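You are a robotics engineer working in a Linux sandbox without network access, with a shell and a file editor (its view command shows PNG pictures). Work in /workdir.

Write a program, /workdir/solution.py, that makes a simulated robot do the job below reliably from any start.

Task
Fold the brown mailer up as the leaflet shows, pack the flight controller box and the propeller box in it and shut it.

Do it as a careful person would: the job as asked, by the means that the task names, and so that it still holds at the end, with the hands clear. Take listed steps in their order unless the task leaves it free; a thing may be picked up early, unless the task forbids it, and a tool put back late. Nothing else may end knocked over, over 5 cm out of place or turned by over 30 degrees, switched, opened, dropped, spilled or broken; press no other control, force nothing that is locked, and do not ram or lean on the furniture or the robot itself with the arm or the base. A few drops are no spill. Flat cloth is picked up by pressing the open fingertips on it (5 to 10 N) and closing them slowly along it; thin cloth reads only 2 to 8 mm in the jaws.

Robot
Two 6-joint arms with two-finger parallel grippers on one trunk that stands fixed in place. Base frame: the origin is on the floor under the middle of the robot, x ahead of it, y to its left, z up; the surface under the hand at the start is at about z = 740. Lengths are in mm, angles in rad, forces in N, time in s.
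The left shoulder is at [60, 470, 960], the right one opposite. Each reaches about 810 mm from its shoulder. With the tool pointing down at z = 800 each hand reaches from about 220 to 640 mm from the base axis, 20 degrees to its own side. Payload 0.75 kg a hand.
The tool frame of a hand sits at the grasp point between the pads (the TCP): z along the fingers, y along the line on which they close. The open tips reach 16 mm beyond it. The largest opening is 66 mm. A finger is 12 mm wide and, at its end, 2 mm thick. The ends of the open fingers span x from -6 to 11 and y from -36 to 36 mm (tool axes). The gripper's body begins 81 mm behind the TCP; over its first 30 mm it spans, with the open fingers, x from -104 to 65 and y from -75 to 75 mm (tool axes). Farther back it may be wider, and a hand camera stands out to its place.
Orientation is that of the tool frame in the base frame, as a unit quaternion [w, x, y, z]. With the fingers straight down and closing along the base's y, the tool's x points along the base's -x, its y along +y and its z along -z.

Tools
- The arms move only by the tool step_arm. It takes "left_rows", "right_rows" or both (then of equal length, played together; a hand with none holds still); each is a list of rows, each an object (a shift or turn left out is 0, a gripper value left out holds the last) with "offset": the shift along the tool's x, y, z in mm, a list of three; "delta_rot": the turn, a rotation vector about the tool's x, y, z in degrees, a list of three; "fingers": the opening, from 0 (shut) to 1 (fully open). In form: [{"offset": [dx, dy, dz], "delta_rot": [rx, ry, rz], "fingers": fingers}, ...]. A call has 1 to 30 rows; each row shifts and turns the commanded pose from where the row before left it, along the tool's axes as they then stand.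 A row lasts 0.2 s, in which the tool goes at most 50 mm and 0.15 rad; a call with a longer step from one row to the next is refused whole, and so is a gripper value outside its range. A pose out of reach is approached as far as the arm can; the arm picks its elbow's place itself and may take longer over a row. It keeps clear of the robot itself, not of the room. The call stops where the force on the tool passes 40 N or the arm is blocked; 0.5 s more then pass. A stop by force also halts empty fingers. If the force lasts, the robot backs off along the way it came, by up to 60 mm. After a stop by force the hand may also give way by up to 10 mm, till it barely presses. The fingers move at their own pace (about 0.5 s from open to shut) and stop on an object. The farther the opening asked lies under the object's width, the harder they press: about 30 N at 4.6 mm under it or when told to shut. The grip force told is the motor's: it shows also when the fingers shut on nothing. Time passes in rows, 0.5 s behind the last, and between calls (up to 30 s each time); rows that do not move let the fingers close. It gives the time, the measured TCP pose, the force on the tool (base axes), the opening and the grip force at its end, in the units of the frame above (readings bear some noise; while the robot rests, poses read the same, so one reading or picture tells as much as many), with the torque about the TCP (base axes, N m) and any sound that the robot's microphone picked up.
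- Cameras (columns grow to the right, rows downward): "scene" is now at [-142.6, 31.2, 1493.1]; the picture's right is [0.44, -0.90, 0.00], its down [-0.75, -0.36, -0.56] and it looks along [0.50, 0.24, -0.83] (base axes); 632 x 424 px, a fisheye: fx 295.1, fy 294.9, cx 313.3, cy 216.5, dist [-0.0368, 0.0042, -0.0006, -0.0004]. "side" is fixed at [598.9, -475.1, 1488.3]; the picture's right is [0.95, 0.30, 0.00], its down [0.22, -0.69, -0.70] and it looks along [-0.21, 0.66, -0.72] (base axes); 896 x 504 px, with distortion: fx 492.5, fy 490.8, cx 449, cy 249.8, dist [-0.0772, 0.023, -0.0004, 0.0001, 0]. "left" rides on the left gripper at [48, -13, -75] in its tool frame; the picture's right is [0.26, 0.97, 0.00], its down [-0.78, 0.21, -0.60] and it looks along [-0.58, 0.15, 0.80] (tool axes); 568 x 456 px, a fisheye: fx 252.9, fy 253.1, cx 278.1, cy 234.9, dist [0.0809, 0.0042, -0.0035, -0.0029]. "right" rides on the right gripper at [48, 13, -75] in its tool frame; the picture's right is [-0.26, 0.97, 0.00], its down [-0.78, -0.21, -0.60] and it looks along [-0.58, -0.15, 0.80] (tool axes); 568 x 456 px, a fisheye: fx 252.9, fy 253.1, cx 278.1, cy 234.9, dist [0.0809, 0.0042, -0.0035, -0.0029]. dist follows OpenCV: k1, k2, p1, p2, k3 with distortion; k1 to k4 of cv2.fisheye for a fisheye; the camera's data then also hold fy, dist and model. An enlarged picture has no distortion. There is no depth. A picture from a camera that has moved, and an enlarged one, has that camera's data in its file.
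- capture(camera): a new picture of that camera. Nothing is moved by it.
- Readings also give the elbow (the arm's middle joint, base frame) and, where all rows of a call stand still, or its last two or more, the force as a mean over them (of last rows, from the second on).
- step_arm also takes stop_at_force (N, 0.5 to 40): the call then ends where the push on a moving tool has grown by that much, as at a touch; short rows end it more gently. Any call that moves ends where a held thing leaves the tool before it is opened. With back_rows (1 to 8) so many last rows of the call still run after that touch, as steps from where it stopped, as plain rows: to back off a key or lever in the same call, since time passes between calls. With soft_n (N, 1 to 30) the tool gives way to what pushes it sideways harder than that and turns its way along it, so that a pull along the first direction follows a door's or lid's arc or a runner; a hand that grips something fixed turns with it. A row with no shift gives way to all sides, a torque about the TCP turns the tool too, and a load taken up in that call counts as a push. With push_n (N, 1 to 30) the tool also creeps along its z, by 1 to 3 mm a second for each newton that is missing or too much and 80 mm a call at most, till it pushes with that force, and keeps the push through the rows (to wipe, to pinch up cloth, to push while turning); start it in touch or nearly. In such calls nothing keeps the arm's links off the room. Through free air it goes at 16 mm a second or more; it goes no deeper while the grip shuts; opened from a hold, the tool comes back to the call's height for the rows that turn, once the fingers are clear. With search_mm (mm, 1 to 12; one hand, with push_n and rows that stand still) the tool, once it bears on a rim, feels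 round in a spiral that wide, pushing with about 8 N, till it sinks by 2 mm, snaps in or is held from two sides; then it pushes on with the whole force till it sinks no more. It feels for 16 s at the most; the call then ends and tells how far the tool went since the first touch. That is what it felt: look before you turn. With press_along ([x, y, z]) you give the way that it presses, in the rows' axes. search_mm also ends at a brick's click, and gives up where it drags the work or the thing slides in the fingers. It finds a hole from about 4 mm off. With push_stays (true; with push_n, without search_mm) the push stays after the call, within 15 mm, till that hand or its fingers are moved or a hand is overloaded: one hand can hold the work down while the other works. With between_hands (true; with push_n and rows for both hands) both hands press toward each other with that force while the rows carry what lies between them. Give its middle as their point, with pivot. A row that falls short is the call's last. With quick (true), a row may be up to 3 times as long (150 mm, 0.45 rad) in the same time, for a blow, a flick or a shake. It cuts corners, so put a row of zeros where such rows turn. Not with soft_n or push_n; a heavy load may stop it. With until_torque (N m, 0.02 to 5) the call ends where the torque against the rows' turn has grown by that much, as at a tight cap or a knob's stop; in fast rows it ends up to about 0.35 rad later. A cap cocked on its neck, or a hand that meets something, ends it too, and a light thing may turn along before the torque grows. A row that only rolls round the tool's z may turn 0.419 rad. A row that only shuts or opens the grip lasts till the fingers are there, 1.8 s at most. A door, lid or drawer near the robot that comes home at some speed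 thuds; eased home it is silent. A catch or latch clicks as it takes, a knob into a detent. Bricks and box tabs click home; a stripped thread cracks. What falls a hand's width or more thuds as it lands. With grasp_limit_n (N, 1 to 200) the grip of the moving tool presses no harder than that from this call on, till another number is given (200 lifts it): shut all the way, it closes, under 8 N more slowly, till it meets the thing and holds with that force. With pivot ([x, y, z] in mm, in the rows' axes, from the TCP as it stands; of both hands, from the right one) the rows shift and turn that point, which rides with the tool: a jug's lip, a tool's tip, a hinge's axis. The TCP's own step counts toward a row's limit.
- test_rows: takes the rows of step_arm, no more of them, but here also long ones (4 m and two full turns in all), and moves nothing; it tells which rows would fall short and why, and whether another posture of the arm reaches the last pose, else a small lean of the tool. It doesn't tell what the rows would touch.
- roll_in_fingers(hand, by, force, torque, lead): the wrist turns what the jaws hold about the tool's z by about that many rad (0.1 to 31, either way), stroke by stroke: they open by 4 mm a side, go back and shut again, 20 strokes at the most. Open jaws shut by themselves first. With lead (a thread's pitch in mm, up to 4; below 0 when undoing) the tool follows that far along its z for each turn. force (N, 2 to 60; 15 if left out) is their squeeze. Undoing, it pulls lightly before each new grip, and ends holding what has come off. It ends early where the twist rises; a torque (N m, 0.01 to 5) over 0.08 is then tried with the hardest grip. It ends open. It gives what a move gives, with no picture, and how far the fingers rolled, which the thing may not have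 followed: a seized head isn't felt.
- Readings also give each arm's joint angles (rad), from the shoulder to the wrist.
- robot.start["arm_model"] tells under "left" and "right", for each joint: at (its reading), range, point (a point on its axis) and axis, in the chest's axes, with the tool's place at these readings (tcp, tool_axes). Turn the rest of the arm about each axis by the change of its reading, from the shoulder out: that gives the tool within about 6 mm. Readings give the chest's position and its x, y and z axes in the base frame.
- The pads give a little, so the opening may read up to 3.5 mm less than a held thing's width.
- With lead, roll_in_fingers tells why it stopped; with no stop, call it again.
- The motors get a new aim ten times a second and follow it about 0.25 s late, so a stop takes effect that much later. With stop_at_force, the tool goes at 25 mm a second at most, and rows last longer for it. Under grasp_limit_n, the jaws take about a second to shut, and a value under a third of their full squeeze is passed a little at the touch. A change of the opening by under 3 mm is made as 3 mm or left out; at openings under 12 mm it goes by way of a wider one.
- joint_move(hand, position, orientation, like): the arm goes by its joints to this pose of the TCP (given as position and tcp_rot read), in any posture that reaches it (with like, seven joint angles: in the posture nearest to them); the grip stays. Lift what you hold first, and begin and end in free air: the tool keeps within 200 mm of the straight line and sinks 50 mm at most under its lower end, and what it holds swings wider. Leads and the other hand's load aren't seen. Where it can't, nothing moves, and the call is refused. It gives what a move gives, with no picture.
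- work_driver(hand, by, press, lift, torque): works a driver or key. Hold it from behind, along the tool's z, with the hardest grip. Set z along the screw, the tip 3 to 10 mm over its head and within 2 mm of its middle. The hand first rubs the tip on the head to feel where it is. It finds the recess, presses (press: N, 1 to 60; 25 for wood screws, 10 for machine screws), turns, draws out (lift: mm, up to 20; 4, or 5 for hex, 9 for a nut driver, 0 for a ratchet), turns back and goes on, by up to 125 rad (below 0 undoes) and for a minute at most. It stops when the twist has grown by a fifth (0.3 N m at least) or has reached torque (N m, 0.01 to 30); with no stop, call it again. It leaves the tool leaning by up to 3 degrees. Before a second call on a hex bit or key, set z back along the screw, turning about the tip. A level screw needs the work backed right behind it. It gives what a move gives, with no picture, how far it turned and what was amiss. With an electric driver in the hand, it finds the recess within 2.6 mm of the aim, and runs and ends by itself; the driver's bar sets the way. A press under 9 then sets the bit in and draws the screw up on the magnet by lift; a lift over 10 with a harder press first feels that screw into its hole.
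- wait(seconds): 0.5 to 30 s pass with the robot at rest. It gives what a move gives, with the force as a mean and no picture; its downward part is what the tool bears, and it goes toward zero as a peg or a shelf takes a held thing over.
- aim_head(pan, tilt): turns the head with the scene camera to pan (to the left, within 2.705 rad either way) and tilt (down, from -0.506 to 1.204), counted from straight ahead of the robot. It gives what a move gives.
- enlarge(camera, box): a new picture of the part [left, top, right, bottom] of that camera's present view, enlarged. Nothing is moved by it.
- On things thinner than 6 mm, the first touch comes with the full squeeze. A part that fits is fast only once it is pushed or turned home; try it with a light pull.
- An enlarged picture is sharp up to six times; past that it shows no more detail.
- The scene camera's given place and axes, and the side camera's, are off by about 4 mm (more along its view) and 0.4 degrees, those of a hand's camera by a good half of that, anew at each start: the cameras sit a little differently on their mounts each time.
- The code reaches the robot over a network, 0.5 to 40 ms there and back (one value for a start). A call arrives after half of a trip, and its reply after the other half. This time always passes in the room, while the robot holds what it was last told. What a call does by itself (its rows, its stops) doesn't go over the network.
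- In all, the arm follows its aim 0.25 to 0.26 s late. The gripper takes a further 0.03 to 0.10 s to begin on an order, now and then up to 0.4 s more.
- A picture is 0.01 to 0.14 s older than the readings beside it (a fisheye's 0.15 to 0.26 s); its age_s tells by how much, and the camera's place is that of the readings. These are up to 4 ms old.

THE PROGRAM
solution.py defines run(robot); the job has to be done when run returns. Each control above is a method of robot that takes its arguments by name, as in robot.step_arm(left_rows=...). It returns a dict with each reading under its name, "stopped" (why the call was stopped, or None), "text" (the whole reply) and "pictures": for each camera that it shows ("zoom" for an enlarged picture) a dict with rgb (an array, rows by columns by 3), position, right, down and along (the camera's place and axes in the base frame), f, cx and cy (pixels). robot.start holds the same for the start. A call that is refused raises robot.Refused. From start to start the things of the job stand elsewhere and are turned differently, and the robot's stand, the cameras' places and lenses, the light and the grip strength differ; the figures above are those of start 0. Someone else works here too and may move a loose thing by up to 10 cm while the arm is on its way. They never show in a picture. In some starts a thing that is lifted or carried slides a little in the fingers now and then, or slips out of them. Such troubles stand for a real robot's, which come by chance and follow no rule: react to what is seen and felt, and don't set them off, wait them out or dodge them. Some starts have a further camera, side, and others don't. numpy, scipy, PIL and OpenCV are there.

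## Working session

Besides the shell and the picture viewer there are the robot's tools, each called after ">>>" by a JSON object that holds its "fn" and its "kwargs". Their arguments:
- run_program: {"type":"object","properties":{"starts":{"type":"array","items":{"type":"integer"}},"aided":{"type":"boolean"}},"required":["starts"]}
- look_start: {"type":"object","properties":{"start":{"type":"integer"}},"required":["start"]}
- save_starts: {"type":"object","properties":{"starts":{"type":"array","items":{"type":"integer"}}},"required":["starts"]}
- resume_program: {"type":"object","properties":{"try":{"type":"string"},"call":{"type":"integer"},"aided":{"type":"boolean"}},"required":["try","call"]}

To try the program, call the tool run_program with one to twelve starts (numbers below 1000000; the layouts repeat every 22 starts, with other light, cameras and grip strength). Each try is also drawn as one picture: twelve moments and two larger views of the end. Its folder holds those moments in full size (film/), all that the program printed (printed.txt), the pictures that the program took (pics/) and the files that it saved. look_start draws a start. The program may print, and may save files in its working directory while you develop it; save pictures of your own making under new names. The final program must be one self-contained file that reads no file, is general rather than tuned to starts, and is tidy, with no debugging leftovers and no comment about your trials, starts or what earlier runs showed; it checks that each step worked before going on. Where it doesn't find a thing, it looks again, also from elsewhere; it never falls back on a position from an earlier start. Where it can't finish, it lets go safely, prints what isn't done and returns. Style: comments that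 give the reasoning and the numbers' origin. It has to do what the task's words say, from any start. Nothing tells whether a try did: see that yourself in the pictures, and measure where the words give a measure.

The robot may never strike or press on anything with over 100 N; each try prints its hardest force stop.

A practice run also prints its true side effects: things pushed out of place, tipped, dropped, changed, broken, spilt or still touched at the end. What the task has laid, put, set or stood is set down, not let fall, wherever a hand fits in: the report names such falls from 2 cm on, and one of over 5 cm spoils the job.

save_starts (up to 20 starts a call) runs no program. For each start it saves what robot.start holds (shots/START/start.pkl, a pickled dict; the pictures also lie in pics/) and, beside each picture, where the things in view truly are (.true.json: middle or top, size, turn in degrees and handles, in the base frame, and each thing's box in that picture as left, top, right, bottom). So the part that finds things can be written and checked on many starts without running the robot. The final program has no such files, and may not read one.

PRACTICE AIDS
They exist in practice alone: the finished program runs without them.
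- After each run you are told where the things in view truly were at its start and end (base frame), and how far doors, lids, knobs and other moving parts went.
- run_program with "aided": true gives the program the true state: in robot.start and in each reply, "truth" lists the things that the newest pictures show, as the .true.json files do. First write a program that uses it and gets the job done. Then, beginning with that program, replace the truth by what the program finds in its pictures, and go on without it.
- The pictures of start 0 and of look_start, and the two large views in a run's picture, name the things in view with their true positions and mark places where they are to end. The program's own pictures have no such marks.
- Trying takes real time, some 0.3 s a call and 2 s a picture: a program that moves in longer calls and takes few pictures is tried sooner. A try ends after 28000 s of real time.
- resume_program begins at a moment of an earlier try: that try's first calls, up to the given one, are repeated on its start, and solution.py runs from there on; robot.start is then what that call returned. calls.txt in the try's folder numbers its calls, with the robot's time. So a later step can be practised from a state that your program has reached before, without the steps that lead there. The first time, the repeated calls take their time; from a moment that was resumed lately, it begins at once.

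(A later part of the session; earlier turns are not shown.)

```bash
cd /workdir; for k in 1 3 16; do echo "--- $k"; sed -n '/== stage pack_both/,/== stage fold_lid_parts/p' runs/050_start$k/log.txt | grep -v '^align' | sed -E 's/ (L|R)(FE|BE|O|T|I)=[0-9]+//g; s/front=[0-9]+ back=[0-9]+ //' | awk '/^look/{printf "%s", $0; next} /^      true/{sub(/^ +/," || "); printf "%s", $0; getline; if ($0 ~ /^wing/) print " >> " $0; else print "\n" $0; next} {print}' | cut -c1-210; done
```

```text
--- 1
== stage pack_both call 412 t869 real 1262
-- folding the flap and the left wing
hold [29.9 -8.1 21.1]
[pinched] M[364.0, 92.0, 741.0] y-92.0 t0 lid=-25 LW=3  | l [ 56 119 202] e[ 1 1 -1] F[1 1 0] g2 | r [31 -9 21] e[ 1 -1 -0] F[-0 1 18] g0
[135] M[364.0, 92.0, 741.0] y-92.0 t0 lid=-24 flap=134 LW=3  | l [ 56 65 151] e[1 4 1] F[ 2 -5 3] g2 | r [31 -9 21] e[ 1 -1 -0] F[-1 -0 18] g0
[flap] M[364.0, 92.0, 741.0] y-93.0 t0 lid=-25  | l [195 35 231] e[0 0 0] F[ 0 4 -2] g36 | r [32 -9 21] e[ 2 -1 -0] F[-0 1 18] g0
look 0.62 [368.5  89.7] -93.03 lid=-25 flap=82 LW=7  || true M[364.0, 92.0] -93.0 lid=-25
look 0.66 [367.7  89.6] -92.88 lid=-18 flap=80 LW=29 
 || true M[364.0, 92.0] -93.0 LW=22 >> wing -18.25 19.3 43.23
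look 0.61 [366.9  89.3] -92.9 lid=-12 flap=66 LW=38  || true M[364.0, 92.0] -92.0 LW=33 >> wing -12.29 30.66 43.36
look 0.62 [367.4  89.5] -92.62 lid=-7 flap=66 LW=51  || true M[364.0, 92.0] -92.0 LW=50 >> wing -7.48 47.89 41.3
look 0.64 [367.8  89.8] -92.77 lid=-9 flap=66 LW=73  || true M[364.0, 92.0] -92.0 LW=74 >> wing -9.67 73.6 47.93
look 0.65 [367.8  89.3] -92.87 lid=-18 flap=65 LW=64  || true M[364.0, 92.0] -92.0 lid=-21 LW=34 >> wing -18.29 96.84 51.76
[w90] M[364.0, 92.0, 741.0] y-92.0 t0 lid=-21 LW=34  | l [ 80 48 117] e[-4 1 1] F[ 2 -4 3] g55 | r [ 32 -10 21] e[ 2 -1 -0] F[ 0 -1 18] g0
[w140] M[364.0, 92.0, 741.0] y-92.0 t0 lid=-25 flap=70 LW=30  | l [ 59 76 121] e[1 3 0] F[ 1 -4 2] g30 | r [ 32 -10 21] e[ 2 -1 -0] F[-1 1 18] g0
[wing] M[364.0, 92.0, 741.0] y-92.0 t0 LW=21  | l [196 72 122] e[0 0 0] F[-1 -3 1] g54 | r [ 32 -10 21] e[ 2 -1 -0] F[ 1 0 18] g0
look 0.7 [366.1  88.8] -92.62 lid=-22 flap=80 LW=25  || true M[364.0, 92.0] -92.0 LW=21
-- folding the flap and the left wing
hold [29.2 -9.7 21. ]
look 0.62 [368.   90.2] -92.84 lid=-20 flap=80 LW=55  || true M[365.0, 93.0] -92.0 LW=51 >> wing -20.22 49.47 43.96
look 0.62 [367.6  90.2] -92.82 lid=-18 flap=81 LW=75  || true M[365.0, 93.0] -92.0 lid=-20 LW=72 >> wing -18.28 70.97 41.94
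look 0.63 [367.7  90.2] -92.85 lid=-18 flap=80 LW=91  || true M[365.0, 93.0] -92.0 lid=-22 LW=92 >> wing -18.51 93.21 41.87
[w90] M[365.0, 93.0, 741.0] y-92.0 t0 lid=-22 LW=92  | l [ 83 61 122] e[-2 2 1] F[ 1 4 -3] g55 | r [ 31 -11 21] e[ 0 -0 -0] F[-1 1 18] g0
[w140] M[365.0, 93.0, 741.0] y-92.0 t0 lid=-30 flap=70 LW=128  | l [ 63 76 121] e[ 5 5 -0] F[ 4 -5 1] g31 | r [ 31 -11 21] e[ 0 -0 -0] F[-1 0 18] g0
[wing] M[365.0, 93.0, 741.0] y-93.0 t0 lid=-26  | l [197 71 121] e[0 0 0] F[-1 -4 2] g54 | r [ 31 -12 21] e[ 0 -1 -0] F[-0 1 18] g0
look 0.71 [367.4  89.6] -92.84 lid=-25 flap=68 LW=99  || true M[365.0, 93.0] -93.0 LW=97
-- folding the flap and the right wing
hold [35.  -9.9 21.2]
look 0.65 [367.8  88.1] -92.61 lid=-15 flap=67 LW=97 RW=17  || true M[365.0, 93.0] -93.0 LW=97 RW=12 >> wing -15.99 11.63 43.81
look 0.69 [367.4  88. ] -92.63 lid=-6 flap=66 LW=97 RW=30  || true M[364.0, 93.0] -93.0 lid=-10 LW=97 RW=24 >> wing -6.92 23.33 43.43
look 0.71 [367.2  87.9] -92.88 flap=66 LW=96 RW=42  || true M[364.0, 92.0] -93.0 LW=97 RW=41 >> wing -2.53 42.37 44.5
look 0.76 [367.6  88.6] -92.95 flap=66 LW=97 RW=62  || true M[364.0, 92.0] -93.0 RW=66 >> wing -1.71 65.98 47.89
look 0.59 [367.5  88.1] -92.52 lid=-13 flap=66 LW=98 RW=89  || true M[364.0, 93.0] -93.0 RW=34 >> wing -13.3 89.34 57.64
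[w90] M[364.0, 93.0, 741.0] y-93.0 t0 RW=34  | l [ 37 -10 21] e[ 0 0 -0] F[-1 0 17] g0 | r [ 87 38 112] e[-1 -2 2] F[ 4 -3 2] g56
[w140] M[364.0, 93.0, 741.0] y-93.0 t0 lid=-21 flap=70 RW=29  | l [ 37 -10 21] e[ 0 -0 -0] F[-2 1 17] g0 | r [ 61 70 121] e[3 2 1] F[ 5 -4 3] g30
[wing] M[364.0, 92.0, 741.0] y-93.0 t0 lid=-22 LW=97 RW=18  | l [ 37 -10 21] e[ 0 -0 -0] F[-1 -0 17] g0 | r [198 67 121] e[0 0 0] F[-2 5 -2] g55
look 0.78 [366.7  89.2] -93.16 lid=-18 flap=66 LW=99 RW=20  || true M[364.0, 93.0] -93.0 LW=97 RW=18
-- folding the flap and the right wing
hold [36.2 -8.3 21.2]
look 0.74 [367.2  88. ] -93.06 lid=-14 flap=66 LW=97 RW=48  || true M[364.0, 93.0] -93.0 LW=97 RW=46 >> wing -14.98 47.12 42.39
look 0.7 [366.9  88. ] -92.96 lid=-11 flap=66 LW=97 RW=67  || true M[364.0, 93.0] -93.0 RW=67 >> wing -11.16 68.38 41.19
look 0.72 [367.1  88.2] -93.07 lid=-11 flap=66 LW=97 RW=88  || true M[364.0, 93.0] -93.0 lid=-16 RW=89 >> wing -11.78 91.58 44.85
[w90] M[364.0, 93.0, 741.0] y-93.0 t0 lid=-16 RW=90  | l [38 -9 21] e[ 1 -0 0] F[-1 -0 15] g0 | r [ 84 51 121] e[-3 0 2] F[ 5 -4 3] g57
[w140] M[364.0, 93.0, 741.0] y-93.0 t0 lid=-26 flap=70 RW=130  | l [39 -9 21] e[ 1 -0 0] F[-1 1 15] g0 | r [ 61 72 122] e[ 2 6 -0] F[ 5 -5 2] g30
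[wing] M[364.0, 93.0, 741.0] y-93.0 t0 lid=-22 LW=97  | l [39 -9 21] e[ 2 -0 0] F[-1 -1 17] g0 | r [195 67 122] e[0 0 0] F[-3 4 -3] g55
look 0.7 [366.8  89.5] -93.14 lid=-22 flap=68 LW=98 RW=96  || true M[364.0, 93.0] -93.0 LW=97 RW=98
== stage fold_lid_parts call 520 t1071 real 1613
--- 3
== stage pack_both call 362 t753 real 1080
-- folding the flap and the left wing
hold [31.3 -9.  18.3]
[pinched] M[358.0, 88.0, 741.0] y-91.0 t0 lid=-22 LW=3  | l [ 55 116 204] e[ 0 2 -1] F[ 2 -2 1] g2 | r [ 32 -10 18] e[ 1 -1 -0] F[-2 0 17] g0
[135] M[358.0, 88.0, 741.0] y-91.0 t0 lid=-20 flap=132 LW=3  | l [ 56 60 152] e[1 0 3] F[-0 -3 5] g2 | r [ 32 -10 18] e[ 1 -1 -0] F[-2 0 17] g0
[flap] M[358.0, 88.0, 741.0] y-91.0 t0 lid=-21  | l [195 30 230] e[0 0 0] F[-0 4 -2] g36 | r [ 33 -10 18] e[ 1 -1 -0] F[-0 -1 17] g0
look 0.65 [359.6  87.3] -91.33 lid=-19 flap=78 LW=5  || true M[358.0, 88.0] -91.0 lid=-21
look 0.65 [359.7  87.4] -91.34 lid=-15 flap=73 LW=29 
 || true M[358.0, 88.0] -91.0 lid=-17 LW=24 >> wing -15.02 20.41 43.64
look 0.52 [357.6  87.4] -91.37 lid=-10 flap=65 LW=39  || true M[358.0, 88.0] -91.0 LW=36 >> wing -10.41 33.71 43.82
look 0.51 [357.7  87.4] -91.25 lid=-6 flap=65 LW=56  || true M[358.0, 88.0] -91.0 LW=54 >> wing -6.48 52.91 42.53
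look 0.57 [359.4  87.1] -91.32 lid=-12 flap=64 LW=75  || true M[358.0, 88.0] -91.0 LW=33 >> wing -12.56 83.22 53.9
look 0.61 [359.2  87.1] -91.36 lid=-16 flap=65 LW=81  || true M[358.0, 88.0] -91.0 lid=-19 LW=33 >> wing -16.04 106.44 45.21
[w90] M[358.0, 88.0, 741.0] y-91.0 t0 lid=-19 LW=33  | l [ 72 53 120] e[-4 1 1] F[ 1 -0 -2] g50 | r [33 -9 18] e[ 1 -0 -0] F[-1 0 18] g0
[w140] M[358.0, 88.0, 741.0] y-91.0 t0 lid=-20 flap=68 LW=31  | l [ 59 70 122] e[ 1 2 -0] F[ 2 -4 1] g29 | r [33 -9 18] e[ 1 -0 -0] F[-1 -0 18] g0
[wing] M[358.0, 88.0, 741.0] y-91.0 t0 lid=-19 LW=21  | l [196 67 120] e[0 0 0] F[-0 -4 1] g54 | r [33 -9 18] e[ 1 -0 -0] F[-0 0 18] g0
look 0.66 [359.   86.8] -91.24 lid=-16 flap=65 LW=23  || true M[358.0, 88.0] -91.0 LW=21
-- folding the flap and the left wing
hold [ 29.6 -11.6  18.2]
look 0.56 [359.   87.1] -91.3 lid=-15 flap=67 LW=50  || true M[358.0, 88.0] -91.0 LW=50 >> wing -15.43 47.76 45.89
look 0.62 [359.3  87.2] -91.26 lid=-15 flap=67 LW=71  || true M[358.0, 88.0] -91.0 LW=70 >> wing -15.31 70.33 45.84
look 0.64 [359.2  86.9] -91.27 lid=-15 flap=68 LW=88  || true M[358.0, 88.0] -91.0 lid=-18 LW=89 >> wing -15.51 90.77 43.29
[w90] M[358.0, 88.0, 741.0] y-91.0 t0 lid=-18 LW=89  | l [ 84 56 123] e[-1 0 1] F[ 0 4 -3] g54 | r [ 31 -13 18] e[ 1 -1 0] F[-3 2 16] g0
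[w140] M[358.0, 88.0, 741.0] y-91.0 t0 lid=-24 flap=68 LW=124  | l [ 64 69 123] e[6 5 0] F[ 4 -4 1] g32 | r [ 31 -13 18] e[ 1 -1 0] F[-2 3 17] g0
[wing] M[358.0, 88.0, 741.0] y-91.0 t0 lid=-23  | l [195 64 122] e[0 0 0] F[-1 -5 1] g54 | r [ 31 -14 18] e[ 1 -2 -0] F[ 1 2 16] g0
look 0.6 [359.   86.6] -91.31 lid=-21 flap=78 LW=100  || true M[358.0, 88.0] -91.0 LW=98
-- folding the flap and the right wing
hold [35.5 -7.8 20.7]
look 0.54 [360.7  83.5] -91.1 lid=-11 flap=74 LW=99 RW=20  || true M[360.0, 85.0] -91.0 lid=-12 LW=98 RW=14 >> wing -11.78 12.25 41.89
look 0.55 [360.5  83.8] -91.3 lid=-4 flap=67 LW=100 RW=33  || true M[359.0, 85.0] -91.0 LW=98 RW=29 >> wing -4.53 24.94 43.36
look 0.49 [360.7  83.8] -91.44 flap=64 LW=100 RW=49  || true M[359.0, 85.0] -91.0 LW=98 RW=47 >> wing -1.62 45.51 44.74
look 0.59 [360.6  83.6] -91.48 lid=-3 flap=67 LW=100 RW=67  || true M[359.0, 85.0] -91.0 RW=37 >> wing -3.31 72.38 48.95
look 0.45 [361.   83.3] -91.53 lid=-12 flap=65 LW=99 RW=77  || true M[360.0, 85.0] -91.0 RW=31 >> wing -12.15 94.93 50.52
[w90] M[360.0, 85.0, 741.0] y-91.0 t0 RW=31  | l [38 -9 21] e[-1 1 0] F[-1 1 18] g0 | r [ 81 44 114] e[-2 2 1] F[ 3 -3 2] g54
[w140] M[360.0, 85.0, 741.0] y-91.0 t0 lid=-19 flap=68 RW=31  | l [38 -9 21] e[-1 1 0] F[ 0 1 19] g0 | r [ 59 71 124] e[0 4 2] F[ 5 -5 3] g29
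[wing] M[359.0, 85.0, 741.0] y-91.0 t0 lid=-19 LW=98 RW=21  | l [38 -9 21] e[-1 1 0] F[-0 0 19] g0 | r [195 66 120] e[0 0 0] F[-2 3 -3] g54
look 0.67 [360.   83.7] -91.31 lid=-15 flap=64 LW=100 RW=24  || true M[359.0, 85.0] -91.0 LW=98 RW=21
-- folding the flap and the right wing
hold [34.6 -8.  20.7]
look 0.54 [360.8  83.5] -91.6 lid=-12 flap=64 LW=99 RW=55  || true M[359.0, 85.0] -91.0 LW=98 RW=51 >> wing -12.82 49.12 42.92
look 0.55 [360.7  83.9] -91.27 lid=-10 flap=64 LW=99 RW=70  || true M[359.0, 85.0] -91.0 RW=71 >> wing -10.43 71.69 42.57
look 0.52 [360.9  83.3] -91.59 lid=-11 flap=65 LW=99 RW=90  || true M[359.0, 85.0] -91.0 lid=-16 RW=92 >> wing -11.35 95.86 42.25
[w90] M[359.0, 85.0, 741.0] y-91.0 t0 lid=-16 RW=93  | l [35 -9 21] e[ 0 0 -0] F[-0 1 19] g0 | r [ 80 52 121] e[-2 2 1] F[ 5 -3 2] g55
[w140] M[359.0, 85.0, 741.0] y-91.0 t0 lid=-24 flap=68 RW=129  | l [35 -9 21] e[ 0 0 -0] F[-1 1 19] g0 | r [ 60 72 123] e[2 8 0] F[ 5 -4 2] g31
[wing] M[360.0, 85.0, 741.0] y-91.0 t0 lid=-20 LW=98  | l [35 -9 21] e[ 0 0 -0] F[-0 -0 20] g0 | r [193 63 120] e[0 0 0] F[-2 4 -4] g55
look 0.62 [360.6  84. ] -91.14 lid=-18 flap=71 LW=100 RW=95  || true M[360.0, 85.0] -91.0 LW=98 RW=98
== stage fold_lid_parts call 470 t960 real 1466
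--- 16
== stage pack_both call 394 t823 real 1179
-- folding the flap and the left wing
hold [32.3 -6.5 19.5]
[pinched] M[365.0, 94.0, 741.0] y-95.0 t0 lid=-27 LW=2  | l [ 56 122 200] e[ 1 1 -1] F[ 1 -6 -0] g2 | r [34 -7 20] e[ 1 -0 0] F[-4 1 10] g0
[135] M[365.0, 94.0, 741.0] y-96.0 t0 lid=-25 flap=134 LW=2  | l [ 55 66 150] e[0 2 1] F[ 1 -4 3] g2 | r [34 -7 20] e[ 2 -0 0] F[-2 1 11] g0
[flap] M[365.0, 94.0, 741.0] y-96.0 t0 lid=-26  | l [198 39 229] e[0 0 0] F[-0 4 -2] g36 | r [34 -7 20] e[ 2 -0 0] F[-0 2 11] g0
look 0.68 [365.3  91.6] -95.96 lid=-26 flap=72 LW=5  || true M[365.0, 94.0] -96.0 lid=-26
look 0.67 [364.8  91.5] -95.95 lid=-19 flap=67 LW=23 
 || true M[365.0, 94.0] -96.0 lid=-21 LW=21 >> wing -19.5 17.22 44.21
look 0.6 [362.4  91.7] -95.8 lid=-14 flap=60 LW=35  || true M[365.0, 94.0] -95.0 lid=-15 LW=32 >> wing -14.1 28.84 43.3
look 0.57 [363.2  92.1] -94.97 lid=-7 flap=51 LW=47  || true M[364.0, 94.0] -95.0 LW=47 >> wing -7.13 44.53 40.49
look 0.63 [363.3  92.1] -94.93 lid=-5 flap=47 LW=68  || true M[364.0, 94.0] -95.0 LW=72 >> wing -5.35 67.75 44.2
look 0.5 [363.6  92. ] -95.02 lid=-12 flap=53 LW=83  || true M[364.0, 94.0] -95.0 LW=35 >> wing -12.69 90.26 51.83
[w90] M[364.0, 94.0, 741.0] y-95.0 t0 LW=35  | l [ 86 43 114] e[-1 0 2] F[ 2 1 -3] g56 | r [35 -7 20] e[ 2 -2 0] F[-1 -0 11] g0
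[w140] M[364.0, 94.0, 741.0] y-95.0 t0 lid=-23 flap=70 LW=34  | l [ 61 69 123] e[3 2 2] F[ 2 -4 2] g30 | r [35 -7 20] e[ 3 -2 0] F[ 0 -0 11] g0
[wing] M[361.0, 95.0, 741.0] y-93.0 t0 lid=-25 LW=20  | l [198 66 121] e[0 0 0] F[-1 -4 1] g54 | r [34 -9 20] e[ 2 -3 0] F[ 0 -0 10] g0
look 0.69 [360.4  92.7] -93.55 lid=-22 flap=78 LW=23  || true M[361.0, 95.0] -93.0 LW=20
-- folding the flap and the left wing
hold [29.1 -8.8 19.9]
look 0.65 [361.5  93.9] -93.61 lid=-18 flap=66 LW=50  || true M[362.0, 96.0] -93.0 LW=49 >> wing -18.23 46.59 44.29
look 0.64 [361.3  93.6] -93.65 lid=-15 flap=66 LW=72  || true M[362.0, 96.0] -93.0 LW=70 >> wing -15.19 68.42 44.92
look 0.6 [361.3  93.7] -93.64 lid=-16 flap=66 LW=91  || true M[362.0, 96.0] -93.0 lid=-21 LW=92 >> wing -16.51 91.64 46.8
[w90] M[362.0, 96.0, 741.0] y-93.0 t0 lid=-21 LW=92  | l [ 84 53 121] e[-2 -2 2] F[ 1 5 -3] g54 | r [ 30 -10 19] e[-0 -0 -1] F[-3 0 17] g0
[w140] M[362.0, 96.0, 741.0] y-93.0 t0 lid=-28 flap=70 LW=131  | l [ 62 74 123] e[4 4 1] F[ 3 -5 3] g30 | r [ 30 -10 19] e[ 0 -0 -1] F[-2 2 17] g0
[wing] M[362.0, 96.0, 741.0] y-93.0 t0 lid=-28  | l [197 68 123] e[0 0 0] F[-1 -4 2] g54 | r [ 30 -10 19] e[ 0 -0 -1] F[-2 -0 17] g0
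look 0.61 [361.2  93.6] -93.57 lid=-25 flap=68 LW=102  || true M[362.0, 96.0] -93.0 LW=97
-- folding the flap and the right wing
hold [36.6 -8.3 20.8]
look 0.59 [361.3  92.3] -93.45 lid=-15 flap=68 LW=97 RW=16  || true M[362.0, 96.0] -93.0 lid=-16 LW=97 RW=13 >> wing -15.9 10.22 41.46
look 0.6 [361.6  92.8] -93.51 lid=-6 flap=66 LW=97 RW=25  || true M[362.0, 96.0] -93.0 lid=-10 LW=97 RW=21 >> wing -6.89 18.07 42.61
look 0.59 [361.3  92.8] -93.52 flap=66 LW=97 RW=37  || true M[362.0, 96.0] -93.0 LW=96 RW=36 >> wing -1.45 34.27 41.64
look 0.62 [361.3  93. ] -93.72 flap=66 LW=96 RW=56  || true M[361.0, 96.0] -93.0 RW=56 >> wing 0.37 56.84 42.27
look 0.56 [361.1  92.4] -93.72 lid=-7 flap=66 LW=95 RW=82  || true M[361.0, 96.0] -93.0 RW=38 >> wing -7.26 85.93 52.95
[w90] M[361.0, 96.0, 741.0] y-93.0 t0 RW=37  | l [39 -9 21] e[ 1 -1 0] F[-3 1 17] g0 | r [ 89 36 110] e[-5 -2 2] F[ 3 -3 3] g56
[w140] M[362.0, 96.0, 741.0] y-93.0 t0 lid=-19 flap=70 RW=34  | l [39 -9 21] e[ 1 -1 0] F[-0 1 18] g0 | r [ 59 66 122] e[0 5 2] F[ 5 -4 4] g30
[wing] M[361.0, 97.0, 741.0] y-93.0 t0 lid=-21 LW=96 RW=17  | l [ 39 -10 21] e[ 2 -1 -0] F[-1 -0 18] g0 | r [194 61 117] e[0 0 0] F[-2 4 -3] g54
look 0.7 [360.8  94. ] -93.35 lid=-18 flap=67 LW=99 RW=19  || true M[361.0, 97.0] -93.0 LW=96 RW=17
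-- folding the flap and the right wing
hold [36.5 -8.2 20.8]
look 0.57 [361.1  93.4] -93.34 lid=-13 flap=66 LW=97 RW=49  || true M[361.0, 97.0] -93.0 LW=96 RW=45 >> wing -13.05 44.91 42.19
look 0.57 [361.2  93.5] -93.34 lid=-9 flap=66 LW=97 RW=69  || true M[361.0, 97.0] -93.0 RW=68 >> wing -9.77 69.03 44.03
look 0.56 [361.   93.5] -93.23 lid=-9 flap=66 LW=97 RW=88  || true M[361.0, 97.0] -93.0 lid=-13 RW=89 >> wing -9.92 91.63 44.52
[w90] M[361.0, 97.0, 741.0] y-93.0 t0 lid=-13 RW=89  | l [38 -9 21] e[ 1 -0 0] F[-2 3 16] g0 | r [ 84 49 119] e[-2 -1 0] F[ 4 -3 2] g56
[w140] M[361.0, 97.0, 741.0] y-93.0 t0 lid=-25 flap=70 RW=128  | l [38 -9 21] e[ 1 -1 0] F[-1 1 17] g0 | r [ 60 69 121] e[ 1 4 -1] F[ 5 -2 1] g33
[wing] M[361.0, 97.0, 741.0] y-93.0 t0 lid=-20 LW=96  | l [38 -9 21] e[ 1 -1 -0] F[-1 0 18] g0 | r [194 62 119] e[0 0 0] F[-3 3 -3] g54
look 0.71 [360.5  94. ] -93.32 lid=-19 flap=78 LW=99 RW=94  || true M[361.0, 97.0] -93.0 LW=96 RW=97
== stage fold_lid_parts call 502 t1023 real 1538
```

```bash
cd /workdir; for k in 5 7 9 13 14 16; do echo "--- $k"; sed -n '/-- raising the front wall/,/== stage fold_ears/p' runs/050_start$k/log.txt | grep -v '^align\|^lag\|^hold\|^edge\|^\[75\|^\[110\|^\[beh\|^\[stand' | awk '/^look/{printf "%s", $0; next} /^      true/{sub(/^ +/," || "); print; next} {print}' | sed -n '/^\[158/,$p' | cut -c1-230; done
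```

```text
--- 5
[158] M[376.0, 88.0, 741.0] y-92.0 t0 front=150 back=88 lid=-31 LFE=-38 LBE=-33 RFE=-42 RBE=-42  | l [ 54 -10 28] e[-11 -15 -2] F[-0 -9 22] g29 | r [41 34 3] e[ 1 1 -0] F[-4 4 18] g55
look 0.63 [375.7  89.1] -92.37 front=88 back=89 lid=-32 LFE=-17 RFE=-23  || true M[377.0, 89.0] -93.0 LFE=-16 RFE=-22
== stage raise_walls call 245 t477 real 706
-- folding the right ears in
look 0.7 [375.9  92. ] -92.54 front=72 back=81 lid=-31 LFE=-17 RFE=94 RBE=73  || true M[376.0, 92.0] -93.0 
-- folding the right ears in
look 0.69 [375.7  93.7] -92.01 front=73 back=81 lid=-30 LFE=-17 RFE=91 RBE=93  || true M[375.0, 93.0] -92.0 
-- folding the left ears in
look 0.68 [376.4  90.4] -91.97 front=72 back=80 lid=-30 LFE=-17 RFE=91 RBE=93  || true M[376.0, 90.0] -92.0 LFE=-16
look 0.71 [376.8  91.2] -91.68 front=88 back=93 lid=-28 LFE=99 LBE=94 LW=4 RFE=90 RBE=94  || true M[376.0, 91.0] -92.0 LW=3
== stage fold_ears call 308 t634 real 944
--- 7
[158] M[385.0, 84.0, 741.0] y-95.0 t0 front=150 back=88 lid=-31 LFE=-36 LBE=-33 RFE=-40 RBE=-42  | l [60 -8 27] e[ -5 -13 -2] F[ 4 -10 20] g29 | r [42 34 2] e[ 2 2 -0] F[-4 3 18] g56
look 0.62 [382.6  89. ] -95.25 front=88 back=89 lid=-32 LFE=-16 RFE=-21  || true M[385.0, 83.0] -95.0 LFE=-15 RFE=-20 RBE=-42
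== stage raise_walls call 193 t378 real 576
-- folding the right ears in
look 0.62 [377.1  87.2] -90.81 front=88 back=88 lid=-31 LFE=-16 RFE=-21  || true M[379.0, 81.0] -91.0 
look 0.61 [376.4  88.4] -90.9 front=70 back=81 lid=-31 LFE=-15 RFE=95 RBE=72  || true M[378.0, 82.0] -91.0 LFE=-15
-- folding the right ears in
look 0.7 [375.9  91. ] -89.93 front=70 back=81 lid=-31 LFE=-15 RFE=95 RBE=95  || true M[376.0, 85.0] -90.0 LBE=-36
-- folding the left ears in
look 0.73 [373.4  88.8] -90.12 front=88 back=93 lid=-29 LFE=99 LBE=94 LW=3 RFE=95 RBE=95  || true M[375.0, 82.0] -90.0 RFE=94 RBE=98
== stage fold_ears call 255 t538 real 807
--- 9
[158] M[370.0, 84.0, 741.0] y-91.0 t0 front=150 back=87 lid=-32 LFE=-39 LBE=-35 RFE=-43 RBE=-44  | l [ 53 -14 29] e[-12 -18 -1] F[ -0 -11 19] g29 | r [39 35 2] e[0 2 0] F[-2 5 18] g55
look 0.65 [371.   85.5] -91.28 front=89 back=88 lid=-33 LFE=-18 RFE=-23  || true M[369.0, 83.0] -91.0 LFE=-18 RFE=-22
== stage raise_walls call 239 t482 real 701
-- folding the right ears in
look 0.67 [371.4  86.3] -91.52 front=71 back=82 lid=-33 LFE=-18 RFE=94 RBE=69  || true M[368.0, 84.0] -91.0 RBE=69
-- folding the right ears in
look 0.7 [371.6  88.6] -91.13 front=71 back=81 lid=-32 LFE=-18 RFE=94 RBE=93  || true M[368.0, 86.0] -90.0 LBE=-36
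-- folding the left ears in
look 0.76 [378.2  81.8] -94.08 front=86 back=93 lid=-29 LFE=96 LBE=96 LW=3 RFE=94 RBE=93  || true M[376.0, 80.0] -93.0 LW=3 RFE=94 RBE=96
== stage fold_ears call 289 t621 real 898
--- 13
[158] M[376.0, 80.0, 741.0] y-93.0 t0 front=150 back=84 lid=-30 LFE=-36 LBE=-31 RFE=-41 RBE=-38  | l [ 63 -10 28] e[ -1 -14 -2] F[ 9 -15 24] g30 | r [41 32 1] e[ 1 1 -0] F[-4 3 20] g56
look 0.61 [375.5  82.7] -93.11 front=88 back=84 lid=-29 LFE=-14 RFE=-22  || true M[375.0, 79.0] -93.0 LFE=-14 RFE=-21 RBE=-38
== stage raise_walls call 205 t426 real 606
-- folding the right ears in
look 0.61 [373.5  84.8] -89.96 front=88 back=84 lid=-30 LFE=-15 RFE=-22  || true M[372.0, 81.0] -90.0 
look 0.64 [370.4  88.9] -90.39 front=70 back=80 lid=-29 LFE=-14 RFE=95 RBE=75  || true M[369.0, 85.0] -90.0 LFE=-14 LBE=-31
-- folding the right ears in
look 0.65 [370.3  90.8] -90.11 front=70 back=80 lid=-30 LFE=-14 RFE=95 RBE=94  || true M[368.0, 86.0] -90.0 LFE=-14 LBE=-32
-- folding the left ears in
look 0.74 [367.6  88. ] -90.18 front=88 back=92 lid=-27 LFE=100 LBE=95 LW=3 RFE=95 RBE=95  || true M[366.0, 84.0] -90.0 LW=3 RFE=95 RBE=98
== stage fold_ears call 269 t587 real 838
--- 14
[158] M[377.0, 83.0, 741.0] y-94.0 t0 front=150 back=87 lid=-31 LFE=-35 LBE=-34 RFE=-41 RBE=-43  | l [65 -4 29] e[ 1 -8 -1] F[ 9 -14 26] g30 | r [44 34 0] e[ 3 2 -0] F[-1 2 19] g56
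look 0.64 [374.5  81.8] -94.51 front=88 back=87 lid=-30 LFE=-13 RFE=-21  || true M[376.0, 82.0] -94.0 LFE=-13 RFE=-21 RBE=-43
== stage raise_walls call 238 t494 real 718
-- folding the right ears in
look 0.63 [371.7  81.9] -91.51 front=88 back=87 lid=-31 LFE=-13 RFE=-21  || true M[373.0, 82.0] -91.0 
look 0.66 [371.6  82.7] -91.46 front=70 back=81 lid=-31 LFE=-13 RFE=95 RBE=71  || true M[372.0, 83.0] -91.0 LW=-3
-- folding the right ears in
look 0.64 [372.6  85.5] -90.65 front=70 back=80 lid=-30 LFE=-13 RFE=95 RBE=94  || true M[373.0, 85.0] -90.0 LFE=-13 LBE=-35 LW=-3
-- folding the left ears in
look 0.69 [372.2  83.5] -90.41 front=88 back=93 lid=-28 LFE=95 LBE=95 LW=4 RFE=95 RBE=94  || true M[373.0, 83.0] -90.0 LW=3
== stage fold_ears call 301 t654 real 945
--- 16
[158] M[380.0, 85.0, 741.0] y-94.0 t0 front=150 back=87 lid=-30 LFE=-36 LBE=-31 RFE=-42 RBE=-41  | l [64 -5 29] e[-1 -9 -1] F[ 9 -12 26] g29 | r [42 35 2] e[ 2 2 -0] F[-4 4 19] g56
look 0.65 [380.3  82.5] -94.74 front=88 back=88 lid=-31 LFE=-15 RFE=-23  || true M[380.0, 84.0] -94.0 LFE=-15 RFE=-22 RBE=-41
== stage raise_walls call 193 t390 real 568
-- folding the right ears in
look 0.61 [376.1  89.4] -90.49 front=88 back=87 lid=-30 LFE=-15 RFE=-22  || true M[376.0, 92.0] -90.0 LFE=-15
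look 0.72 [375.   92.5] -90.5 front=74 back=80 lid=-30 LFE=-15 RFE=95 RBE=75  || true M[374.0, 95.0] -90.0 LFE=-15 LBE=-32
-- folding the right ears in
look 0.67 [374.1  95. ] -90.15 front=74 back=80 lid=-30 LFE=-15 RFE=95 RBE=95  || true M[373.0, 97.0] -90.0 LFE=-15 LBE=-33
-- folding the left ears in
look 0.68 [375.8  96.6] -90.0 front=74 back=80 lid=-30 LFE=-15 RFE=95 RBE=95  || true M[375.0, 99.0] -90.0 LFE=-15
look 0.69 [374.8  90.7] -90.72 front=74 back=80 lid=-30 LFE=-15 RFE=95 RBE=95  || true M[374.0, 93.0] -90.0 LFE=-15
look 0.74 [375.7  90.3] -91.01 front=89 back=93 lid=-28 LFE=98 LBE=96 LW=3 RFE=94 RBE=95  || true M[374.0, 92.0] -91.0 LBE=94 RFE=94
== stage fold_ears call 280 t590 real 853
```

```bash
cd /workdir; for k in 0 1 3 5 7 9 12 13 14 16 19 20; do echo "--- $k"; sed -n '/-- raising the back wall/,/-- raising the front wall/p' runs/050_start$k/log.txt | grep  '^look\|^      true\|^\[158\|SNAG\|STOP\|SHORT' | awk '/^look/{printf "%s", $0; next} /^      true/{sub(/^ +/," || "); print; next} {print}' | cut -c1-210; done
```

```text
--- 0
look 0.76 [374.2  84.1] -91.03 back=42 lid=-4 LW=16  || true M[372.0, 85.0] -91.0 
[158] M[371.0, 89.0, 741.0] y-90.0 t0 back=160 lid=-56 LBE=-74 LW=-23 RBE=-74  | l [ 88 -14 27] e[-5 1 1] F[-3 7 16] g66 | r [ 19 -26  4] e[-1 -2 0] F[-3 2 20] g0
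look 0.68 [371.9  86.5] -89.97 back=92 lid=-29 LW=4  || true M[371.0, 88.0] -90.0 LBE=-30 RBE=-42
--- 1
[158] M[359.0, 97.0, 741.0] y-88.0 t0 back=148 lid=-42 LBE=-33 LW=-24 RBE=-33  | l [ 88 -11 34] e[-4 4 7] F[-0 5 22] g66 | r [ 22 -25  3] e[-1 -4 -0] F[-1 -1 20] g0
look 0.69 [363.9  93.9] -87.88 back=85 lid=-19 LW=3  || true M[359.0, 97.0] -88.0 LBE=-16 RBE=-16
look 0.66 [373.1  91.1] -88.37 back=84 lid=-19 LW=3  || true M[368.0, 94.0] -88.0 
[158] M[369.0, 95.0, 741.0] y-88.0 t0 back=160 lid=-56 LBE=-75 LW=-13 RBE=-75  | l [ 91 -13 28] e[-1 4 1] F[-2 4 18] g66 | r [ 20 -25  3] e[ 0 -0 -0] F[-2 1 18] g0
look 0.66 [373.8  92.2] -88.3 back=90 lid=-29  || true M[369.0, 95.0] -88.0 LBE=-34 RBE=-43
--- 3
look 0.75 [374.1  82. ] -90.08 back=41 lid=-4  || true M[370.0, 82.0] -90.0 
[158] M[367.0, 85.0, 741.0] y-88.0 t0 back=156 lid=-52 LBE=-60 LW=-18 RBE=-60  | l [ 88 -15 30] e[-4 1 4] F[-1 4 17] g66 | r [ 23 -25  0] e[ 0 -3 -0] F[-2 2 20] g0
look 0.67 [369.3  82.8] -88.38 back=88 lid=-26  || true M[366.0, 83.0] -88.0 LBE=-21 RBE=-28
--- 5
look 0.77 [378.8  94.8] -91.02 back=44 lid=-5 LW=6  || true M[378.0, 94.0] -91.0 
look 0.79 [377.9  91.6] -90.85 back=44 lid=-6 LW=7  || true M[377.0, 91.0] -91.0 
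look 0.78 [375.7  87.1] -90.61 back=43 lid=-6 LW=10  || true M[375.0, 87.0] -91.0 
[158] M[373.0, 91.0, 741.0] y-89.0 t0 back=160 lid=-59 LBE=-74 LW=-18 RBE=-74  | l [ 89 -13 28] e[-4 2 1] F[-3 6 16] g66 | r [ 21 -22  3] e[ 0 -2 -0] F[-1 0 20] g0
look 0.66 [373.  91.] -89.41 back=92 lid=-32  || true M[373.0, 91.0] -89.0 LBE=-33
--- 7
[158] M[379.0, 85.0, 741.0] y-92.0 t0 back=160 lid=-59 LBE=-74 LW=-15 RBE=-74  | l [ 87 -12 28] e[-5 3 2] F[-2 6 16] g66 | r [ 22 -19  2] e[-0 -0 0] F[-1 1 23] g0
look 0.6 [378.3  90.3] -91.84 back=92 lid=-32  || true M[379.0, 84.0] -92.0 LBE=-33 RBE=-42
--- 9
[158] M[368.0, 86.0, 741.0] y-89.0 t0 back=160 lid=-60 LBE=-75 LW=-12 RBE=-75  | l [ 89 -13 28] e[-3 3 2] F[-2 5 18] g66 | r [ 24 -20  2] e[ 0 -1 -0] F[-5 2 18] g0
look 0.67 [370.5  86.8] -89.73 back=85 lid=-32 LW=5  || true M[367.0, 84.0] -89.0 LBE=-26 RBE=-42
  SHORT call 192 ["right hand out of reach, approached as far as the arm can: row 2 (row 2: the arm would meet the robot's body; short by 13.0 mm and 0.017 rad)"]
[158] M[368.0, 85.0, 741.0] y-89.0 t0 back=160 lid=-58 LBE=-76 LW=-5 RBE=-76  | l [ 94 -13 29] e[1 4 2] F[-1 3 20] g66 | r [ 22 -24  2] e[ 0 -0 -0] F[-2 1 14] g0
look 0.7 [370.3  86.8] -89.65 back=90 lid=-33  || true M[368.0, 85.0] -89.0 LBE=-35 RBE=-44
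--- 12
look 0.72 [376.2  84.3] -91.77 back=43 lid=-7  || true M[369.0, 87.0] -91.0 
[158] M[369.0, 91.0, 741.0] y-90.0 t0 back=159 lid=-57 LBE=-73 LW=-22 RBE=-73  | l [ 85 -14 28] e[-7 1 1] F[-4 8 15] g66 | r [ 19 -25  2] e[-0 -2 -0] F[-1 0 20] g0
look 0.67 [374.6  87.6] -90.82 back=92 lid=-30  || true M[369.0, 91.0] -90.0 LBE=-32 RBE=-41
--- 13
look 0.74 [374.6  82.8] -90.25 back=41 lid=-3 LW=21  || true M[372.0, 79.0] -90.0 
[158] M[369.0, 78.0, 741.0] y-89.0 t0 back=159 lid=-58 LBE=-71 LW=-14 RBE=-71  | l [ 89 -14 28] e[-3 1 2] F[-3 5 16] g66 | r [ 24 -22  1] e[ 1 -2 -0] F[-4 3 16] g0
look 0.64 [370.9  81.2] -89.09 back=90 lid=-31  || true M[369.0, 77.0] -89.0 LBE=-30 RBE=-38
--- 14
[158] M[366.0, 88.0, 741.0] y-91.0 t0 back=152 lid=-49 LBE=-49 LW=-15 RBE=-49  | l [ 89 -13 32] e[-3 3 5] F[-1 5 18] g66 | r [ 23 -24  1] e[ 1 -2 -1] F[-5 2 19] g0
look 0.63 [363.  86.] -91.47 back=86 lid=-25  || true M[365.0, 86.0] -91.0 LBE=-19
look 0.62 [371.5  88.1] -90.4 back=85 lid=-26  || true M[373.0, 88.0] -90.0 
[158] M[373.0, 88.0, 741.0] y-90.0 t0 back=160 lid=-58 LBE=-76 LW=-3 RBE=-76  | l [ 93 -15 28] e[1 2 1] F[-1 3 19] g66 | r [ 21 -24  1] e[-0 -0 -0] F[-1 1 20] g0
look 0.62 [371.1  87.3] -90.33 back=91 lid=-32  || true M[372.0, 87.0] -90.0 LW=-3
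--- 16
[158] M[374.0, 90.0, 741.0] y-91.0 t0 back=160 lid=-58 LBE=-73 LW=-18 RBE=-73  | l [ 88 -13 27] e[-5 2 1] F[-2 8 15] g66 | r [ 20 -21  2] e[-0 -1 -0] F[-1 1 21] g0
look 0.65 [375.1  87.2] -90.86 back=92 lid=-31  || true M[374.0, 89.0] -91.0 LBE=-31 RBE=-41
--- 19
look 0.75 [373.5  82.4] -91.56 back=43 lid=-6 LW=12  || true M[364.0, 79.0] -92.0 
[158] M[363.0, 83.0, 741.0] y-91.0 t0 back=159 lid=-58 LBE=-73 LW=-20 RBE=-73  | l [ 88 -14 28] e[-4 2 1] F[-2 7 16] g66 | r [ 20 -25  2] e[-0 -1 0] F[-3 2 19] g0
look 0.66 [371.   84.6] -90.4 back=91 lid=-30  || true M[363.0, 82.0] -91.0 LBE=-32 RBE=-41
--- 20
look 0.73 [375.   84.7] -90.62 back=40 lid=-3 LW=14  || true M[373.0, 82.0] -91.0 
[158] M[371.0, 86.0, 741.0] y-89.0 t0 back=160 lid=-57 LBE=-73 LW=-22 RBE=-73  | l [ 87 -16 28] e[-5 -1 1] F[-2 7 16] g66 | r [ 20 -25  3] e[-0 -3 -0] F[ 1 1 20] g0
look 0.66 [372.6  88. ] -88.94 back=92 lid=-30  || true M[371.0, 85.0] -89.0 LBE=-32 RBE=-41
```

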